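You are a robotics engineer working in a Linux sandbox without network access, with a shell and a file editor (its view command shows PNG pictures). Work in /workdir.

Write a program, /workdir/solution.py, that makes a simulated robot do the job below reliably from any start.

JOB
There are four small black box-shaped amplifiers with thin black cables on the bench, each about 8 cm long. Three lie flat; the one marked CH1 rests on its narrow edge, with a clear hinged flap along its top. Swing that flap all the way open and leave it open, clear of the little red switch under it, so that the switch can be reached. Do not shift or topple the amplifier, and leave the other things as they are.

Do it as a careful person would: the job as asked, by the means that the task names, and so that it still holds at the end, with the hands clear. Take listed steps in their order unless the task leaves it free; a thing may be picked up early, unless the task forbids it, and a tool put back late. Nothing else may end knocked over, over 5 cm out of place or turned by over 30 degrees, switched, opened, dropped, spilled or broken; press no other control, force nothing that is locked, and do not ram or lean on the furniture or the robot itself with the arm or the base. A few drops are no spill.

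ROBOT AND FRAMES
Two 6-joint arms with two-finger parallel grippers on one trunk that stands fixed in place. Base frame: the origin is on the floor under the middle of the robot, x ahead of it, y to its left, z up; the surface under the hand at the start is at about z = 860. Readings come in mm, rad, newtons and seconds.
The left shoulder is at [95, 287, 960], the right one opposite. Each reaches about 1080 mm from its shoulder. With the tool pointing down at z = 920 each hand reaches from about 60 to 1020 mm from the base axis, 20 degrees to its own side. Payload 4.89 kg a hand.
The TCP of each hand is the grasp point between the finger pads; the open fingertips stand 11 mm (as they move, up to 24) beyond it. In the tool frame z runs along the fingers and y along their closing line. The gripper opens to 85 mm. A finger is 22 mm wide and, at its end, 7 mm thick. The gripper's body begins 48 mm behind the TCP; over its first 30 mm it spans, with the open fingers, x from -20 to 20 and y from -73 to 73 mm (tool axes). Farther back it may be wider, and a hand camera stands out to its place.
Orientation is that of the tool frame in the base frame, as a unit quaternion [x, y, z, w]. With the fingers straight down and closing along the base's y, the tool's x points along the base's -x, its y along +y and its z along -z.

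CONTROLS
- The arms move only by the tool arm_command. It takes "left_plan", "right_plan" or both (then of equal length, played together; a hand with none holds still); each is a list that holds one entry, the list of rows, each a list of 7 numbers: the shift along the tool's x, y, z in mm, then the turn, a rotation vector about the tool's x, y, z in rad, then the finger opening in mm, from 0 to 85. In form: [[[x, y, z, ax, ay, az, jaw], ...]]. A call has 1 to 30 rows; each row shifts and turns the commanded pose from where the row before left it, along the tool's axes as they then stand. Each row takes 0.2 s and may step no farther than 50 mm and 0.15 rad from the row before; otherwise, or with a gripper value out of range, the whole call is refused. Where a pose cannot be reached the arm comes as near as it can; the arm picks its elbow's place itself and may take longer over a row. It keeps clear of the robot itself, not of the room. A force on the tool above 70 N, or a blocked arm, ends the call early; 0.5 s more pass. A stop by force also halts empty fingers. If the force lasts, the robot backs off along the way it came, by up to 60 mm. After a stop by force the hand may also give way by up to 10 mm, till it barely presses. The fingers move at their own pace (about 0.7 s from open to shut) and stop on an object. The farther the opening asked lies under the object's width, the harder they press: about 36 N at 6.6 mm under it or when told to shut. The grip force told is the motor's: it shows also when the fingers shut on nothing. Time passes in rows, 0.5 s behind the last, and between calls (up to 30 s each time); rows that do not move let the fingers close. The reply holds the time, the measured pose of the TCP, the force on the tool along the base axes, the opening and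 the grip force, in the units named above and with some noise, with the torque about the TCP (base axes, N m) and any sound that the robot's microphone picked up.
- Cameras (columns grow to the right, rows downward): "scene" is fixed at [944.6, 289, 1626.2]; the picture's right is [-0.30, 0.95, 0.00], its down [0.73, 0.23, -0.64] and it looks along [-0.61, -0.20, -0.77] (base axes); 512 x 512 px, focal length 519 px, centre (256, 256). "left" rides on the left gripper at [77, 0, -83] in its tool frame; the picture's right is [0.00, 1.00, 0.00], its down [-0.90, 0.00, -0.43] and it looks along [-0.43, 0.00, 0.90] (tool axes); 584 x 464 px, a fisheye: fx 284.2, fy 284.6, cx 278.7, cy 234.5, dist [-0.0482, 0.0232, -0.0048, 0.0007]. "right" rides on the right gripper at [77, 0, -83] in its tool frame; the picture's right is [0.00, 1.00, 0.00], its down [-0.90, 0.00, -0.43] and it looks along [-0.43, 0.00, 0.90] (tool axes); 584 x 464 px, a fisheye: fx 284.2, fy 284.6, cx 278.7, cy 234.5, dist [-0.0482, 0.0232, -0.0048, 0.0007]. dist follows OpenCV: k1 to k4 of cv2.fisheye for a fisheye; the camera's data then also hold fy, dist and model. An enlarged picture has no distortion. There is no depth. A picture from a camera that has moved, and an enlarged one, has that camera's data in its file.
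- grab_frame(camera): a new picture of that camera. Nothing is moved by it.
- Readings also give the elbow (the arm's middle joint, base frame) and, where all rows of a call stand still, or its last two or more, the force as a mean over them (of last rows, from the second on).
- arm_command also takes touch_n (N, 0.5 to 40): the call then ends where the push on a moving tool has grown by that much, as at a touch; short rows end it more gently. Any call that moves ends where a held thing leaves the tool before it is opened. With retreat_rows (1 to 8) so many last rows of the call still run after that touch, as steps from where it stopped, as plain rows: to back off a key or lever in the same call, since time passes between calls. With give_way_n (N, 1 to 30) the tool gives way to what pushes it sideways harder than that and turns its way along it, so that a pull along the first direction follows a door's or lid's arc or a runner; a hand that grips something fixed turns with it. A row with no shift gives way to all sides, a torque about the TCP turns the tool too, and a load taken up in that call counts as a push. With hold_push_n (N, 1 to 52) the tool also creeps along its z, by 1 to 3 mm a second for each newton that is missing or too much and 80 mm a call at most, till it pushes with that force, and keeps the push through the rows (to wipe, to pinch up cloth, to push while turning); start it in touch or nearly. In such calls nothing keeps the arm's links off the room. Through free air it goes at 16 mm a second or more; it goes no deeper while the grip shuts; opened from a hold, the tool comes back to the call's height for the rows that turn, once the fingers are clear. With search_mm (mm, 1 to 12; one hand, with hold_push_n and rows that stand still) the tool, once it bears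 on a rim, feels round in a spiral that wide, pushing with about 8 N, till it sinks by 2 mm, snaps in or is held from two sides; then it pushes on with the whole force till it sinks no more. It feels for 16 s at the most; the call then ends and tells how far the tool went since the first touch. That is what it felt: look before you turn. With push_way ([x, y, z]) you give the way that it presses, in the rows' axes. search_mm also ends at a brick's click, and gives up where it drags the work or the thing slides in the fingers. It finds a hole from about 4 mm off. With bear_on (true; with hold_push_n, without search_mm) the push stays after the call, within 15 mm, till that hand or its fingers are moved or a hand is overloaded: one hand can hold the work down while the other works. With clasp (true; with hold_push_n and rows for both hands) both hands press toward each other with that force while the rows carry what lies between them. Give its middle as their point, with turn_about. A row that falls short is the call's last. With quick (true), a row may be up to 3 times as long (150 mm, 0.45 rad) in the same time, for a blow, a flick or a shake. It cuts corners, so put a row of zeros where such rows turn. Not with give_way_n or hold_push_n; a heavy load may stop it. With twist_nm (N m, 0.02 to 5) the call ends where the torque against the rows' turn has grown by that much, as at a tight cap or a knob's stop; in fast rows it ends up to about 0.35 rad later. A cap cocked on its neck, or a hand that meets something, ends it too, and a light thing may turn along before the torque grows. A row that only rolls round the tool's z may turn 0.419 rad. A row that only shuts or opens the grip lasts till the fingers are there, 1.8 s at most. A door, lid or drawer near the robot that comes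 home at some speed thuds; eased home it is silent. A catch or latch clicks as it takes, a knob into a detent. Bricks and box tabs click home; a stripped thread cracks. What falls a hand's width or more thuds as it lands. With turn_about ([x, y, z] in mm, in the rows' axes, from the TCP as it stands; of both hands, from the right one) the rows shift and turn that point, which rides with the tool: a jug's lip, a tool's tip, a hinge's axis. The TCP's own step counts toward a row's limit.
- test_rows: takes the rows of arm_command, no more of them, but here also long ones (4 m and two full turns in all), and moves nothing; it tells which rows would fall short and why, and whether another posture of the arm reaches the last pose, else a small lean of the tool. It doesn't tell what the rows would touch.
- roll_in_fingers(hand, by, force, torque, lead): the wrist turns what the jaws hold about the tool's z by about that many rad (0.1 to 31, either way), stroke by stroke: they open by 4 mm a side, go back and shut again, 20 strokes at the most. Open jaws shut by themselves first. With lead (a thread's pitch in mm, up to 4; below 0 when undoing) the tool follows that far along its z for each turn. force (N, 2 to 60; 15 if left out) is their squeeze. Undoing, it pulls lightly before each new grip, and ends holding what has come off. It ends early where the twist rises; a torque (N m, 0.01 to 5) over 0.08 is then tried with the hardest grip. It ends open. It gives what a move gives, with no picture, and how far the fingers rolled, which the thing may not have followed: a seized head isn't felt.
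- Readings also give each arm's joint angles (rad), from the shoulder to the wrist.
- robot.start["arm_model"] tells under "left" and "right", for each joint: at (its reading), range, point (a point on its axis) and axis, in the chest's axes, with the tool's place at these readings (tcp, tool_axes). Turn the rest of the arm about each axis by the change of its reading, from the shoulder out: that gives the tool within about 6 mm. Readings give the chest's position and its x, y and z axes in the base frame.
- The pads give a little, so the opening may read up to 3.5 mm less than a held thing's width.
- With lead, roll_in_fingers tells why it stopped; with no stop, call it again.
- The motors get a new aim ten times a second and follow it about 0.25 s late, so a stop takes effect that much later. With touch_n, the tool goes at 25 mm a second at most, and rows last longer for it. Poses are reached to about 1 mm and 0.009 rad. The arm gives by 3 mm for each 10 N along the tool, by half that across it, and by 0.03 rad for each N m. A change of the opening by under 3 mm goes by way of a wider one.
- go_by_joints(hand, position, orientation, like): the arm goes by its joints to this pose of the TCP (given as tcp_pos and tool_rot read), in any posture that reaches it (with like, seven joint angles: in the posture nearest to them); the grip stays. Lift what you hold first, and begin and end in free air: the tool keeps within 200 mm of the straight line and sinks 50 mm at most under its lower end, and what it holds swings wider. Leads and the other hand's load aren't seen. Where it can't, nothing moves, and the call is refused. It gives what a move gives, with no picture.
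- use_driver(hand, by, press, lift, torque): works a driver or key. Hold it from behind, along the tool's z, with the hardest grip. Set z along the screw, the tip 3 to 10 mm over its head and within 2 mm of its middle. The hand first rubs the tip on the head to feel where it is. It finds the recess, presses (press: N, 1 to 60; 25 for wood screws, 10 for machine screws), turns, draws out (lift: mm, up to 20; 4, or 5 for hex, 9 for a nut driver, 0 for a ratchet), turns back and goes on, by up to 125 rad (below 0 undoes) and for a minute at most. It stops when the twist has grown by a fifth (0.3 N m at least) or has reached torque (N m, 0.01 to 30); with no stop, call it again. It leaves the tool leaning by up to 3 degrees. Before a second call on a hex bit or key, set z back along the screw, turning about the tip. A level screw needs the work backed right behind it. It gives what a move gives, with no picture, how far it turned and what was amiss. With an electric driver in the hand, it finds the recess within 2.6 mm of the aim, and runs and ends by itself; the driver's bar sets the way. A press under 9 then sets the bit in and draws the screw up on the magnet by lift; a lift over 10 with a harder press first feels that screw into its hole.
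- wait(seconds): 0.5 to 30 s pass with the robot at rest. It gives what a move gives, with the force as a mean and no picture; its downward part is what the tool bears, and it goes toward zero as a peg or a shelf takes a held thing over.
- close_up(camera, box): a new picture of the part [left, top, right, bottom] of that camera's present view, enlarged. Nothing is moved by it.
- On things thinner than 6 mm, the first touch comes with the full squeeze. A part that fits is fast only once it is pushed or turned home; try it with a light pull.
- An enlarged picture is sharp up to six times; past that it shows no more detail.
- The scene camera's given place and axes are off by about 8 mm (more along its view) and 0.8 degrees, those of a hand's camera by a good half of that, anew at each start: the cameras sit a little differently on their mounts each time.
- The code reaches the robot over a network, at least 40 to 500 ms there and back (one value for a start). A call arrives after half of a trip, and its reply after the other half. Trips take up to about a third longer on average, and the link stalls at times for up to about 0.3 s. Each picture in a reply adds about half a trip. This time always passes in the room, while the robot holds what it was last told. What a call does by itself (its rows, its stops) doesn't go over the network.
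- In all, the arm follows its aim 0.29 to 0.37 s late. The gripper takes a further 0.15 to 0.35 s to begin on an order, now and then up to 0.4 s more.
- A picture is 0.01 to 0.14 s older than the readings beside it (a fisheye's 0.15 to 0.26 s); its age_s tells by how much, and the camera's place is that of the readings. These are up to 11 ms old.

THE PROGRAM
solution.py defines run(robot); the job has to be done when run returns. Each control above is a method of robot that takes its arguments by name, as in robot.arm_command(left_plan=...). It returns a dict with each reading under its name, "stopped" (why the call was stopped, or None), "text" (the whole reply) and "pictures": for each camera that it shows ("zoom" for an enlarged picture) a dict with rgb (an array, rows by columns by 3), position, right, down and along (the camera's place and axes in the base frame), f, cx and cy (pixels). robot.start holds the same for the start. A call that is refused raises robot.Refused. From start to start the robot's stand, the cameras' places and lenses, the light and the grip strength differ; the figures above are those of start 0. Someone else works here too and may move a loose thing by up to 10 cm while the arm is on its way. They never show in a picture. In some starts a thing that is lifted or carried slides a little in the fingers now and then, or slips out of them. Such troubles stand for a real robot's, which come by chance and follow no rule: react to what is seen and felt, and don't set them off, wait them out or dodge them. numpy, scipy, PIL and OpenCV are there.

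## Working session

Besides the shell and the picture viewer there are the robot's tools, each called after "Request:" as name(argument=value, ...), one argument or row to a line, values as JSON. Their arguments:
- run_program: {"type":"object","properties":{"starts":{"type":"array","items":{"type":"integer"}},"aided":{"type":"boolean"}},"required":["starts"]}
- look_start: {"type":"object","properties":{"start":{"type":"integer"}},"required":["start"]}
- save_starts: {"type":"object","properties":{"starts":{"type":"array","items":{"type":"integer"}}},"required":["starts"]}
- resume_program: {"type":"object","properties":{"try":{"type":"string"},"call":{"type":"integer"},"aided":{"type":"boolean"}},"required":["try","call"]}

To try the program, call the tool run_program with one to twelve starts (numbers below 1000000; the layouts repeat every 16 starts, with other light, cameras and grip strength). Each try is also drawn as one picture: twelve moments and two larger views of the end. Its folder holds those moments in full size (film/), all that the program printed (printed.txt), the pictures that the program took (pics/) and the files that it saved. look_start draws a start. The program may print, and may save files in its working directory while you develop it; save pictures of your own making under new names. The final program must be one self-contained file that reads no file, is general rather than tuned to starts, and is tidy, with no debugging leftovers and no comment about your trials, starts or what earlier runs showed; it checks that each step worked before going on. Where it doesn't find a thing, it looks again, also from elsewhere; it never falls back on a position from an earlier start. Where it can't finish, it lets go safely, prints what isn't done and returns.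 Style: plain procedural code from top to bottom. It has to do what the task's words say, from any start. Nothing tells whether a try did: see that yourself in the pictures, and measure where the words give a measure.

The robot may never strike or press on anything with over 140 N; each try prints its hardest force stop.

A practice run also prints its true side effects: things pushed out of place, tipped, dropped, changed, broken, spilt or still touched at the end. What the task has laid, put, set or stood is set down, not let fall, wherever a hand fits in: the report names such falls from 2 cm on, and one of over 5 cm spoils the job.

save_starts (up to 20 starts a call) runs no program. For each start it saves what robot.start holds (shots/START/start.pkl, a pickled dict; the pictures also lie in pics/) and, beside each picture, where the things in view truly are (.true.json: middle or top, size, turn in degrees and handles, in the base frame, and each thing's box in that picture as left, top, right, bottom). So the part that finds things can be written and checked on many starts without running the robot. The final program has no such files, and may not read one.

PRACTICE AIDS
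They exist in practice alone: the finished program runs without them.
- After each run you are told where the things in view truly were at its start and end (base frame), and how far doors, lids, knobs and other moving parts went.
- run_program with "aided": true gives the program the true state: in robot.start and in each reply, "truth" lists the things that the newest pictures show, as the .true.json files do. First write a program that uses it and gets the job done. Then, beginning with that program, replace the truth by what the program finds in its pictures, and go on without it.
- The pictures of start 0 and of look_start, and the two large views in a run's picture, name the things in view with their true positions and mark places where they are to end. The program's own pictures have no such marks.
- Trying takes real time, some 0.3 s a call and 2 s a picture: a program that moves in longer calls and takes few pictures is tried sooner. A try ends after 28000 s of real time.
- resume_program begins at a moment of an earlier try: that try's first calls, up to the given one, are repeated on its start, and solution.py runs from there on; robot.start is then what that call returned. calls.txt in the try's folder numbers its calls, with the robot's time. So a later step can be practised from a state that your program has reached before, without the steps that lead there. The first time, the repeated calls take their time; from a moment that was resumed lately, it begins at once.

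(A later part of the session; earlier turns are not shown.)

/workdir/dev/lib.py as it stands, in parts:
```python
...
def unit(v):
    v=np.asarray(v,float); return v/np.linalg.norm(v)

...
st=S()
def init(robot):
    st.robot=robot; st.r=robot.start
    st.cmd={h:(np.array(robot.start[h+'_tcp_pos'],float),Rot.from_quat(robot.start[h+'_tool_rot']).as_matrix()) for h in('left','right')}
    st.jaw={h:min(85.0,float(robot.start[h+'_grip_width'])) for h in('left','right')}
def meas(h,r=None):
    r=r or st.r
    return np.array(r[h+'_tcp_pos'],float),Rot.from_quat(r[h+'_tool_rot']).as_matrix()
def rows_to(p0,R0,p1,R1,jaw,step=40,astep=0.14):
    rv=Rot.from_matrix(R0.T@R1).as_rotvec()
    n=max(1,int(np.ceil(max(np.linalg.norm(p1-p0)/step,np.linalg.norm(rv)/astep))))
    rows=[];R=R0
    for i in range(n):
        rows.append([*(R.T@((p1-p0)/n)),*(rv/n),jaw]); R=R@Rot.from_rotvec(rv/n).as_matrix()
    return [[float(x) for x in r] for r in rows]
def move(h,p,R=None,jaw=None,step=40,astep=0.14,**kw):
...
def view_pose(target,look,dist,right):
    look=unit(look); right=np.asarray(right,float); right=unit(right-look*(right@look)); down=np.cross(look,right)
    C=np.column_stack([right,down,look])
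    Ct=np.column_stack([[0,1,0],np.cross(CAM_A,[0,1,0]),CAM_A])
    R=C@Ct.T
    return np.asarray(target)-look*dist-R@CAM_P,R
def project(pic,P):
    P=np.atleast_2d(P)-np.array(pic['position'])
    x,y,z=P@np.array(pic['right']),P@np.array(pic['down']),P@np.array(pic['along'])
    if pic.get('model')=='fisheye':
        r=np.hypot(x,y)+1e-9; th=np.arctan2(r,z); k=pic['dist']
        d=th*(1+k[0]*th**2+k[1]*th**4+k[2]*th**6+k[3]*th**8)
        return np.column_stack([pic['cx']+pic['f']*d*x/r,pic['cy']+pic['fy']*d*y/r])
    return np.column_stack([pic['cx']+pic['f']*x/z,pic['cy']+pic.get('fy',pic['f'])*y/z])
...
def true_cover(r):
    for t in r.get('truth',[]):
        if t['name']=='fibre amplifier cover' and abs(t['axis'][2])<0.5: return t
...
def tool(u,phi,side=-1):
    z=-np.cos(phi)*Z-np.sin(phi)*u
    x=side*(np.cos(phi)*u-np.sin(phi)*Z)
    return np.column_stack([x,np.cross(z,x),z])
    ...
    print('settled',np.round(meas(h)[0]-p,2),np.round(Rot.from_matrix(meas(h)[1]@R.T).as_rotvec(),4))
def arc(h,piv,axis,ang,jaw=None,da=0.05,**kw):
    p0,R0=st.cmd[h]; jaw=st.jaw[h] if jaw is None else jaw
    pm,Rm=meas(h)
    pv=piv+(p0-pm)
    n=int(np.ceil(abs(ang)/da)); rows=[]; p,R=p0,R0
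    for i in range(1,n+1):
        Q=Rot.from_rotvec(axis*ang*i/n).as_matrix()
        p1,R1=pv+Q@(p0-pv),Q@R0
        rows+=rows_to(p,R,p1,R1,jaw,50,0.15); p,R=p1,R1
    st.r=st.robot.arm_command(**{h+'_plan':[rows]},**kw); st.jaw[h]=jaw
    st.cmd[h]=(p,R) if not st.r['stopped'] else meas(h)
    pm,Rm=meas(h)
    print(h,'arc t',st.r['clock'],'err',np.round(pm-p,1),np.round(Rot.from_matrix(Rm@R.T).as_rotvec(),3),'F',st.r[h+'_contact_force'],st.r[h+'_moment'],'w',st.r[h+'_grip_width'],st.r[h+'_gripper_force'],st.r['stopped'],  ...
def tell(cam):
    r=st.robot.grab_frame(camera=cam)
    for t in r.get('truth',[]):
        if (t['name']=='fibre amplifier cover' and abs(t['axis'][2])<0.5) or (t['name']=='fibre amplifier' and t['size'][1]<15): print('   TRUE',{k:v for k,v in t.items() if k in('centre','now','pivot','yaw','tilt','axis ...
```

View /workdir/pics/m.png

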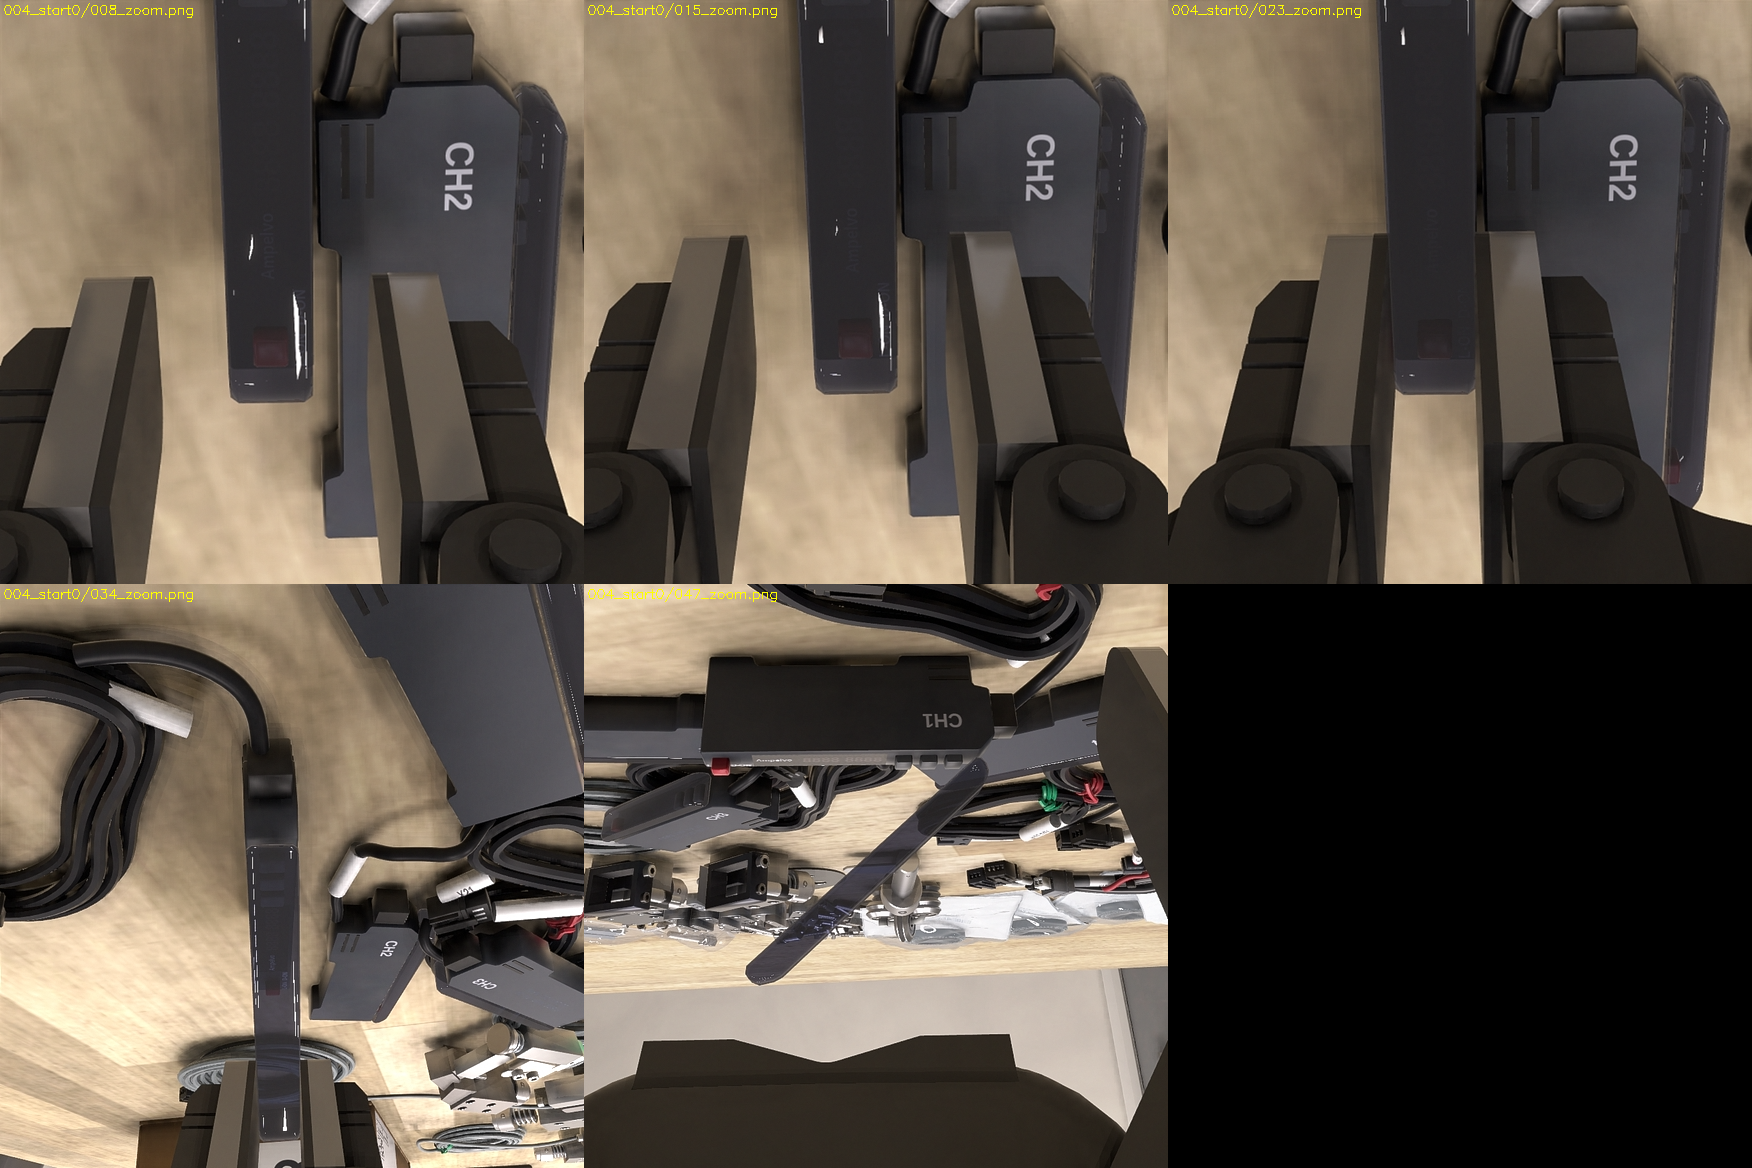

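```bash
cd /workdir; cat > dev/e4.py <<'EOF'
def run(robot):
    init(robot)
    piv=np.array([576.,99.4,886])+Z*60; u=unit([-np.cos(np.radians(75)),-np.sin(np.radians(75)),0]); n=np.cross([0,0,1],u)
    ax=np.cross(u,Z)
    R=tool(u,0.35)
    g=piv+u*55-R[:,2]*24
    move('right',g,R,22)
    B=np.column_stack([u,n,Z])
    log=[]
    def go(p,R,tag):
        p0,R0=st.cmd['right']
        st.r=robot.arm_command(right_plan=[rows_to(p0,R0,p,R,22)]); st.cmd['right']=(p,R)
        pm,Rm=meas('right')
        print(tag,'cmd',np.round((p-g)@B,2),'err',np.round((pm-p)@B,2),np.round(Rot.from_matrix(Rm@R.T).as_rotvec()@B*1000,0))
    for d in [0,0,.3,.6,.9,1.2,1.5,2,2.5,3,4,5,4.7,4.4,4.1,3.8,3.5,3,2,1,0,0]:
        go(g+n*d,R,'n')
    for d in [-1,-2,-3,-4,-6,-8,-10,-8,-6,-4,-2,0]:
        go(g+Z*d,R,'z')
    for k in range(2):
      for a in list(range(2,42,2))+[0]:
        Q=Rot.from_rotvec(ax*np.radians(a)).as_matrix()
        go(piv+Q@(g-piv),Q@R,'arc%d'%a)
EOF
cat dev/lib.py dev/e4.py > solution.py
```

```text
(no output)
```

Request:
run_program(
  starts=[0],
)

```text
start 0: the program ran to its end; ended at 73 s after 77 calls; force stops 0; side effects: none; picture: runs/005_start0/film.png
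truly, at the start (base frame, mm): fibre amplifier cover middle [567.0, 66.0, 888.0], turned to -0.0 degrees (shut 0.0, open 110.0); carton lid middle [477.0, -312.0, 972.0], turned to -0.0 degrees (shut 0.0, open 175.0); slot sensor plug middle [705.0, 286.0, 864.0], turned -55.0 degrees; angled pick head middle [626.0, -94.0, 871.0], turned 49.0 degrees; grey cable coil middle [509.0, -98.0, 867.0], turned -10.0 degrees; grey sensor lead middle [570.0, -170.0, 866.0]; angled pick head plunger middle [636.0, -143.0, 873.0], slid to -0.0 (shut 0.0, open 5.0); sprung pick pad middle [628.0, -57.0, 875.0], slid to -0.0 (shut 0.0, open 3.0); black sensor lead middle [729.0, 254.0, 867.0]; grey sensor lead middle [664.0, -102.0, 870.0]; side pick head plunger middle [638.0, -216.0, 872.0], slid to -0.0 (shut 0.0, open 5.0); sprung pick pad middle [685.0, -138.0, 876.0], slid to -0.0 (shut 0.0, open 3.0); fibre amplifier cover middle [622.0, -13.0, 874.0], turned to 0.0 degrees (shut 0.0, open 110.0); side pick head middle [675.0, -178.0, 871.0], turned -89.0 degrees; parts carton middle [475.0, -312.0, 916.0], turned 91.0 degrees; fibre amplifier middle [631.0, 1.0, 876.0], turned 124.0 degrees
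truly, at the end (base frame, mm): fibre amplifier cover middle [567.0, 66.0, 888.0], turned to -0.0 degrees (shut 0.0, open 110.0); fibre amplifier middle [569.0, 72.0, 872.0], turned 75.0 degrees; black sensor lead middle [603.0, 30.0, 874.0]; fibre amplifier middle [577.0, 29.0, 865.0], turned 76.0 degrees; black sensor lead middle [577.0, 65.0, 864.0]; fibre amplifier cover middle [590.0, 20.0, 865.0], turned to 0.0 degrees (shut 0.0, open 110.0); cable marker sleeve middle [587.0, 74.0, 863.0], turned 35.0 degrees; black sensor lead middle [610.0, 76.0, 868.0]; black cable coil middle [624.0, 14.0, 867.0], turned -97.0 degrees; fibre amplifier cover middle [622.0, -13.0, 874.0], turned to 0.0 degrees (shut 0.0, open 110.0); black cable coil middle [520.0, 96.0, 870.0], turned 47.0 degrees; fibre amplifier middle [631.0, 1.0, 876.0], turned 124.0 degrees; black sensor lead middle [568.0, 121.0, 867.0]; fibre amplifier middle [613.0, 112.0, 867.0], turned 108.0 degrees; fibre amplifier cover middle [629.0, 111.0, 868.0], turned to -0.0 degrees (shut 0.0, open 110.0); black cable hank middle [659.0, 34.0, 865.0], turned -47.0 degrees
truly, parts that move: fibre amplifier cover turns from 0 (shut) to 110 (open) degrees: -0 at the start, -0 to -0 on the way, -0 at the end; carton lid turns from 0 (shut) to 175 (open) degrees: -0 at the start, -0 to -0 on the way, -0 at the end; angled pick head plunger slides from 0 (shut) to 5 (open) mm: -0 at the start, -0 to -0 on the way, -0 at the end; sprung pick pad slides from 0 (shut) to 3 (open) mm: -0 at the start, -0 to -0 on the way, -0 at the end; side pick head plunger slides from 0 (shut) to 5 (open) mm: -0 at the start, -0 to -0 on the way, -0 at the end; fibre amplifier cover turns from 0 (shut) to 110 (open) degrees: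 0 at the start, 0 to 0 on the way, 0 at the end; fibre amplifier cover turns from 0 (shut) to 110 (open) degrees: 0 at the start, 0 to 0 on the way, 0 at the end; fibre amplifier cover turns from 0 (shut) to 110 (open) degrees: -0 at the start, -0 to -0 on the way, -0 at the end
.65] err [-0.1  -0.45  0.4 ] [-1. -1.  2.]
arc14 cmd [-7.33 -0.   14.63] err [-0.01  0.07  0.03] [-4.  1.  2.]
arc16 cmd [-8.66  0.   16.56] err [-0.31  0.35  0.8 ] [-2. -1.  2.]
arc18 cmd [-10.06  -0.    18.44] err [ 0.39 -0.14 -0.18] [-5.  1.  1.]
arc20 cmd [-11.52  -0.    20.27] err [0.17 0.34 1.09] [-2.  3.  1.]
arc22 cmd [-13.05   0.    22.04] err [-0.3  -0.71  0.31] [-1. -0.  1.]
arc24 cmd [-14.64   0.    23.77] err [ 0.09 -0.1   0.49] [-3.  3.  2.]
arc26 cmd [-16.28  -0.    25.44] err [0.34 0.87 0.42] [-2. -1.  0.]
arc28 cmd [-17.99  -0.    27.05] err [0.33 0.31 0.91] [-2.  1.  2.]
arc30 cmd [-19.74   0.    28.59] err [0.34 0.25 0.66] [-0.  2.  1.]
arc32 cmd [-21.55   0.    30.08] err [0.56 0.03 0.07] [-3.  1. -1.]
arc34 cmd [-23.42  -0.    31.5 ] err [0.45 0.02 0.15] [-3.  3.  1.]
arc36 cmd [-25.33  -0.    32.86] err [0.91 0.05 0.6 ] [-1.  3.  2.]
arc38 cmd [-27.28  -0.    34.15] err [ 0.13 -0.17  0.81] [-1. -0.  2.]
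arc40 cmd [-29.28  -0.    35.37] err [ 0.74 -0.02  0.89] [-2.  2.  1.]
arc0 cmd [0. 0. 0.] err [ 0.23 -0.39  0.56] [-1. -2.  1.]
arc2 cmd [-0.83  0.    2.19] err [ 0.91 -0.22  0.96] [-0.  4.  2.]
arc4 cmd [-1.73  0.    4.36] err [ 1.03 -0.02  0.5 ] [-3.  3.  1.]
arc6 cmd [-2.7   0.    6.49] err [ 0.82 -0.23  0.97] [-2. -1.  0.]
arc8 cmd [-3.75  0.    8.58] err [ 0.73 -0.22  0.87] [-4.  2. -0.]
arc10 cmd [-4.88  0.   10.64] err [ 1.3  -0.48  1.02] [-2.  3.  1.]
arc12 cmd [-6.07 -0.   12.65] err [0.98 0.15 1.4 ] [-0.  4.  2.]
arc14 cmd [-7.33 -0.   14.63] err [0.74 0.37 0.83] [ 1. -3.  0.]
arc16 cmd [-8.66  0.   16.56] err [ 0.92 -0.35  1.3 ] [-1.  1.  2.]
arc18 cmd [-10.06  -0.    18.44] err [ 0.78 -0.04  1.42] [-0. -0.  1.]
arc20 cmd [-11.52  -0.    20.27] err [ 0.7  -0.45  0.99] [-0.  2.  1.]
arc22 cmd [-13.05   0.    22.04] err [ 0.72 -0.24  0.71] [-2.  2.  1.]
arc24 cmd [-14.64   0.    23.77] err [ 0.95 -0.6   1.49] [-1. -1.  2.]
arc26 cmd [-16.28  -0.    25.44] err [ 1.04 -0.19  1.22] [-1.  4.  2.]
arc28 cmd [-17.99  -0.    27.05] err [1.4  0.18 1.81] [-1.  3.  2.]
arc30 cmd [-19.74   0.    28.59] err [0.85 0.28 1.86] [1. 4. 1.]
arc32 cmd [-21.55   0.    30.08] err [ 2.26 -0.13  0.97] [0. 1. 1.]
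arc34 cmd [-23.42  -0.    31.5 ] err [ 1.91 -0.    1.65] [-0.  6.  2.]
arc36 cmd [-25.33  -0.    32.86] err [ 1.38 -0.55  1.4 ] [-3.  5. -1.]
arc38 cmd [-27.28  -0.    34.15] err [ 1.1  -0.32  2.01] [ 1.  1. -1.]
arc40 cmd [-29.28  -0.    35.37] err [ 1.69 -0.08  1.59] [-0. -2.  1.]
arc0 cmd [0. 0. 0.] err [ 1.02 -1.01  1.76] [-1.  3. -0.]
```

```bash
cd /workdir; d=$(ls -d runs/* | tail -1); cat $d/printed.txt
```

```text
right t 3.6 aim [559.6  38.3 968.5] err [-0.1  0.2  0.5] aerr 0.001 F [-0.4, 1.1, -0.1] w 22.3 0.1 None
n cmd [0. 0. 0.] err [-0.04 -0.15  0.36] [ 0. -0.  1.]
n cmd [0. 0. 0.] err [-0.04 -0.15  0.36] [2. 1. 4.]
n cmd [-0.   0.3  0. ] err [-0.32  0.2   0.26] [-2.  1.  1.]
n cmd [0.  0.6 0. ] err [-0.44 -0.03  0.36] [ 0. -0.  1.]
n cmd [-0.   0.9  0. ] err [-0.44 -0.33  0.36] [ 0. -0.  1.]
n cmd [0.  1.2 0. ] err [-0.44 -0.63  0.36] [ 0. -0.  1.]
n cmd [-0.   1.5  0. ] err [-0.44 -0.93  0.36] [ 0. -0.  1.]
n cmd [-0.  2.  0.] err [-0.12  0.1  -0.74] [-2.  1.  1.]
n cmd [0.  2.5 0. ] err [-0.1  -0.49 -0.64] [ 0. -0.  1.]
n cmd [0. 3. 0.] err [0.2  0.23 0.26] [-2.  1.  1.]
n cmd [-0.  4.  0.] err [-0.57  0.16  0.26] [-2.  1.  1.]
n cmd [-0.  5.  0.] err [-0.04  0.65  0.16] [ 0. -0.  1.]
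n cmd [0.  4.7 0. ] err [-0.38 -0.49  0.36] [ 1. -0.  4.]
n cmd [-0.   4.4  0. ] err [-0.4  -0.09  0.36] [ 0. -0.  1.]
n cmd [0.  4.1 0. ] err [-0.38  0.11  0.36] [ 0. -0.  1.]
n cmd [-0.   3.8  0. ] err [-0.38  0.41  0.36] [ 0. -0.  1.]
n cmd [0.  3.5 0. ] err [ 0.24 -0.06  0.46] [ 0. -0.  1.]
n cmd [0. 3. 0.] err [0.22 0.54 0.26] [ 0. -0.  1.]
n cmd [-0.  2.  0.] err [0.17 0.18 0.26] [-1.  1.  4.]
n cmd [-0.  1.  0.] err [0.26 0.07 0.36] [-1.  1.  4.]
n cmd [0. 0. 0.] err [-0.01 -0.25 -0.84] [-1.  1.  4.]
n cmd [0. 0. 0.] err [ 0.11 -0.32 -0.74] [ 0. -0.  1.]
z cmd [ 0.  0. -1.] err [ 0.11 -0.32  0.16] [ 0. -0.  1.]
z cmd [ 0.  0. -2.] err [ 0.01 -0.34  0.26] [ 0. -0.  1.]
z cmd [ 0.  0. -3.] err [ 0.14 -0.41  0.26] [ 0. -0.  1.]
z cmd [ 0.  0. -4.] err [ 0.08 -0.22  0.06] [ 0. -0.  1.]
z cmd [ 0.  0. -6.] err [ 0.01 -0.34  0.06] [ 0. -0.  1.]
z cmd [ 0.  0. -8.] err [-0.01 -0.25  0.06] [-2.  1.  1.]
z cmd [  0.   0. -10.] err [-0.03 -0.56  0.06] [-2.  1.  1.]
z cmd [ 0.  0. -8.] err [ 0.01 -0.34  0.56] [ 1. -0.  4.]
z cmd [ 0.  0. -6.] err [-0.11 -0.27  0.66] [ 0. -0.  1.]
z cmd [ 0.  0. -4.] err [ 0.16 -0.51  0.76] [ 0. -0.  1.]
z cmd [ 0.  0. -2.] err [-0.06 -0.47 -0.24] [ 0. -0.  1.]
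z cmd [0. 0. 0.] err [ 0.04 -0.44 -0.24] [ 0. -0.  1.]
arc2 cmd [-0.83  0.    2.19] err [0.52 0.09 0.26] [-3.  4.  2.]
arc4 cmd [-1.73  0.    4.36] err [ 0.29 -0.32 -0.  ] [-1. -1.  3.]
arc6 cmd [-2.7   0.    6.49] err [0.09 0.19 0.47] [-3.  4.  2.]
arc8 cmd [-3.75  0.    8.58] err [ 0.27 -0.04  0.47] [1. 4. 2.]
arc10 cmd [-4.88  0.   10.64] err [-0.64 -0.17  0.42] [-3.  1.  2.]
arc12 cmd [-6.07 -0.   12.65] err [-0.1  -0.45  0.4 ] [-1. -1.  2.]
arc14 cmd [-7.33 -0.   14.63] err [-0.01  0.07  0.03] [-4.  1.  2.]
arc16 cmd [-8.66  0.   16.56] err [-0.31  0.35  0.8 ] [-2. -1.  2.]
arc18 cmd [-10.06  -0.    18.44] err [ 0.39 -0.14 -0.18] [-5.  1.  1.]
arc20 cmd [-11.52  -0.    20.27] err [0.17 0.34 1.09] [-2.  3.  1.]
arc22 cmd [-13.05   0.    22.04] err [-0.3  -0.71  0.31] [-1. -0.  1.]
arc24 cmd [-14.64   0.    23.77] err [ 0.09 -0.1   0.49] [-3.  3.  2.]
arc26 cmd [-16.28  -0.    25.44] err [0.34 0.87 0.42] [-2. -1.  0.]
arc28 cmd [-17.99  -0.    27.05] err [0.33 0.31 0.91] [-2.  1.  2.]
arc30 cmd [-19.74   0.    28.59] err [0.34 0.25 0.66] [-0.  2.  1.]
arc32 cmd [-21.55   0.    30.08] err [0.56 0.03 0.07] [-3.  1. -1.]
arc34 cmd [-23.42  -0.    31.5 ] err [0.45 0.02 0.15] [-3.  3.  1.]
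arc36 cmd [-25.33  -0.    32.86] err [0.91 0.05 0.6 ] [-1.  3.  2.]
arc38 cmd [-27.28  -0.    34.15] err [ 0.13 -0.17  0.81] [-1. -0.  2.]
arc40 cmd [-29.28  -0.    35.37] err [ 0.74 -0.02  0.89] [-2.  2.  1.]
arc0 cmd [0. 0. 0.] err [ 0.23 -0.39  0.56] [-1. -2.  1.]
arc2 cmd [-0.83  0.    2.19] err [ 0.91 -0.22  0.96] [-0.  4.  2.]
arc4 cmd [-1.73  0.    4.36] err [ 1.03 -0.02  0.5 ] [-3.  3.  1.]
arc6 cmd [-2.7   0.    6.49] err [ 0.82 -0.23  0.97] [-2. -1.  0.]
arc8 cmd [-3.75  0.    8.58] err [ 0.73 -0.22  0.87] [-4.  2. -0.]
arc10 cmd [-4.88  0.   10.64] err [ 1.3  -0.48  1.02] [-2.  3.  1.]
arc12 cmd [-6.07 -0.   12.65] err [0.98 0.15 1.4 ] [-0.  4.  2.]
arc14 cmd [-7.33 -0.   14.63] err [0.74 0.37 0.83] [ 1. -3.  0.]
arc16 cmd [-8.66  0.   16.56] err [ 0.92 -0.35  1.3 ] [-1.  1.  2.]
arc18 cmd [-10.06  -0.    18.44] err [ 0.78 -0.04  1.42] [-0. -0.  1.]
arc20 cmd [-11.52  -0.    20.27] err [ 0.7  -0.45  0.99] [-0.  2.  1.]
arc22 cmd [-13.05   0.    22.04] err [ 0.72 -0.24  0.71] [-2.  2.  1.]
arc24 cmd [-14.64   0.    23.77] err [ 0.95 -0.6   1.49] [-1. -1.  2.]
arc26 cmd [-16.28  -0.    25.44] err [ 1.04 -0.19  1.22] [-1.  4.  2.]
arc28 cmd [-17.99  -0.    27.05] err [1.4  0.18 1.81] [-1.  3.  2.]
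arc30 cmd [-19.74   0.    28.59] err [0.85 0.28 1.86] [1. 4. 1.]
arc32 cmd [-21.55   0.    30.08] err [ 2.26 -0.13  0.97] [0. 1. 1.]
arc34 cmd [-23.42  -0.    31.5 ] err [ 1.91 -0.    1.65] [-0.  6.  2.]
arc36 cmd [-25.33  -0.    32.86] err [ 1.38 -0.55  1.4 ] [-3.  5. -1.]
arc38 cmd [-27.28  -0.    34.15] err [ 1.1  -0.32  2.01] [ 1.  1. -1.]
arc40 cmd [-29.28  -0.    35.37] err [ 1.69 -0.08  1.59] [-0. -2.  1.]
arc0 cmd [0. 0. 0.] err [ 1.02 -1.01  1.76] [-1.  3. -0.]
```

```bash
cd /workdir; python3 - <<'EOF'
s=open('dev/lib.py').read()
a=s.index('def rows_to'); b=s.index('CAM_P=')
new='''def plan(p,R,poses,jaw,step=40,astep=0.14):
    rows=[]
    for p1,R1 in poses:
        p0,R0=p,R
        rv=Rot.from_matrix(R0.T@R1).as_rotvec()
        n=max(1,int(np.ceil(max(np.linalg.norm(p1-p0)/step,np.linalg.norm(rv)/astep))))
        for i in range(1,n+1):
            d=np.round(R.T@(p0+(p1-p0)*i/n-p),1)
            a=np.round(Rot.from_matrix(R.T@R0@Rot.from_rotvec(rv*i/n).as_matrix()).as_rotvec(),3)
            rows.append([*map(float,d),*map(float,a),float(jaw)])
            p,R=p+R@d,R@Rot.from_rotvec(a).as_matrix()
    return rows,p,R
def path(h,poses,jaw=None,step=40,astep=0.14,rest=0,quiet=False,**kw):
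    if jaw is None: jaw=st.jaw[h]
    rows,p,R=plan(*st.cmd[h],poses,jaw,step,astep)
    rows+=[[0.,0,0,0,0,0,float(jaw)]]*rest
    for i in range(0,len(rows),30):
        t=st.robot.test_rows(**{h+'_plan':[rows[i:i+30]]})['text']
        if 'fall short' in t:
            print('SHORT',t)
            if i: st.cmd[h]=meas(h)
            return None
        st.r=st.robot.arm_command(**{h+'_plan':[rows[i:i+30]]},**kw)
        if st.r['stopped']: break
    st.jaw[h]=jaw
    st.cmd[h]=(p,R) if not st.r['stopped'] else meas(h)
    pm,Rm=meas(h)
    if not quiet or st.r['stopped']: print(h,'t',st.r['clock'],'aim',np.round(p,1),'err',np.round(pm-p,1),'aerr',round(float(Rot.from_matrix(R.T@Rm).magnitude()),3),'F',st.r[h+'_contact_force'],'w',st.r[h+'_grip_width'],st.r[h+'_gripper_force'],st.r['stopped'])
    if np.linalg.norm(pm-p)>5 and not st.r['stopped']: raise RuntimeError('short '+st.r['text'])
    return st.r
def move(h,p,R=None,jaw=None,**kw):
    return path(h,[(np.asarray(p,float),st.cmd[h][1] if R is None else R)],jaw,**kw)
'''
s=s[:a]+new+s[b:]
a=s.index('def arc('); b=s.index('def tell')
s=s[:a]+'''def arc(h,piv,axis,ang,jaw=None,da=0.05,**kw):
    p0,R0=st.cmd[h]
    n=int(np.ceil(abs(ang)/da)); poses=[]
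    for i in range(1,n+1):
        Q=Rot.from_rotvec(axis*ang*i/n).as_matrix()
        poses.append((piv+Q@(p0-piv),Q@R0))
    return path(h,poses,jaw,**kw)
def cam_now(h):
    pic=dict(st.robot.start['pictures'][h]); p0,R0=meas(h,st.robot.start); p,R=meas(h); Q=R@R0.T
    pic['position']=p+Q@(pic['position']-p0)
    for k in('right','down','along'): pic[k]=Q@pic[k]
    return pic
def zoom2(cam,P,half_mm):
    pic=cam_now(cam)
    c=project(pic,P)[0]; h=half_mm*pic['f']/np.linalg.norm(np.array(P)-pic['position'])
    H,W=pic['rgb'].shape[:2]
    box=[int(max(0,c[0]-h)),int(max(0,c[1]-h)),int(min(W,c[0]+h)),int(min(H,c[1]+h))]
    r=st.robot.close_up(camera=cam,box=box); st.last=r
    return r['pictures']['zoom']
'''+s[b:]
open('dev/lib.py','w').write(s)
EOF
cat > dev/e5.py <<'EOF'
def run(robot):
    init(robot)
    D={'over':[],'close':[],'truth':[]}
    t=true_cover(robot.start); D['t0']=t
    move('left',[450,480,1180],quiet=True)
    p,R=view_pose(np.array([600.,0,860]),-Z,400,[0,1,0])
    move('right',p,R,85,rest=1)
    r=robot.grab_frame(camera='right'); D['wide']=r['pictures']['right']; t=true_cover(r) or t; D['t1']=t
    for cy in (-130,0,100):
        for cx in (-130,0,130):
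            x,y=D['wide']['cx']+cx,D['wide']['cy']+cy
            r=robot.close_up(camera='right',box=[int(x-73),int(y-73),int(x-73)+146,int(y-73)+146]); D['over'].append(r['pictures']['zoom'])
    piv=np.array(t['pivot']); u=unit(np.cross(Z,t['axis'])); n=np.cross(Z,u)
    c=piv+u*30; c[2]=878
    for (a,b,yaw) in [(0,0,0),(25,0,30),(0,35,0),(-25,0,-30),(0,-35,0),(0,0,-80)]:
        look=unit(-Z+np.tan(np.radians(a))*u+np.tan(np.radians(b))*n)
        right=Rot.from_rotvec(Z*np.radians(yaw)).apply(tool(u,0)[:,1])
        p,R=view_pose(c,look,200,right)
        if move('right',p,R,rest=1,quiet=True) is None: continue
        D['close'].append(zoom2('right',c,60)); D['truth'].append(true_cover(st.last))
    print(D['t0']['pivot'],D['t1']['pivot'],[x and x['pivot'] for x in D['truth']])
    pickle.dump(D,open('data.pkl','wb'))
EOF
cat dev/lib.py dev/e5.py > solution.py
```

```text
(no output)
```

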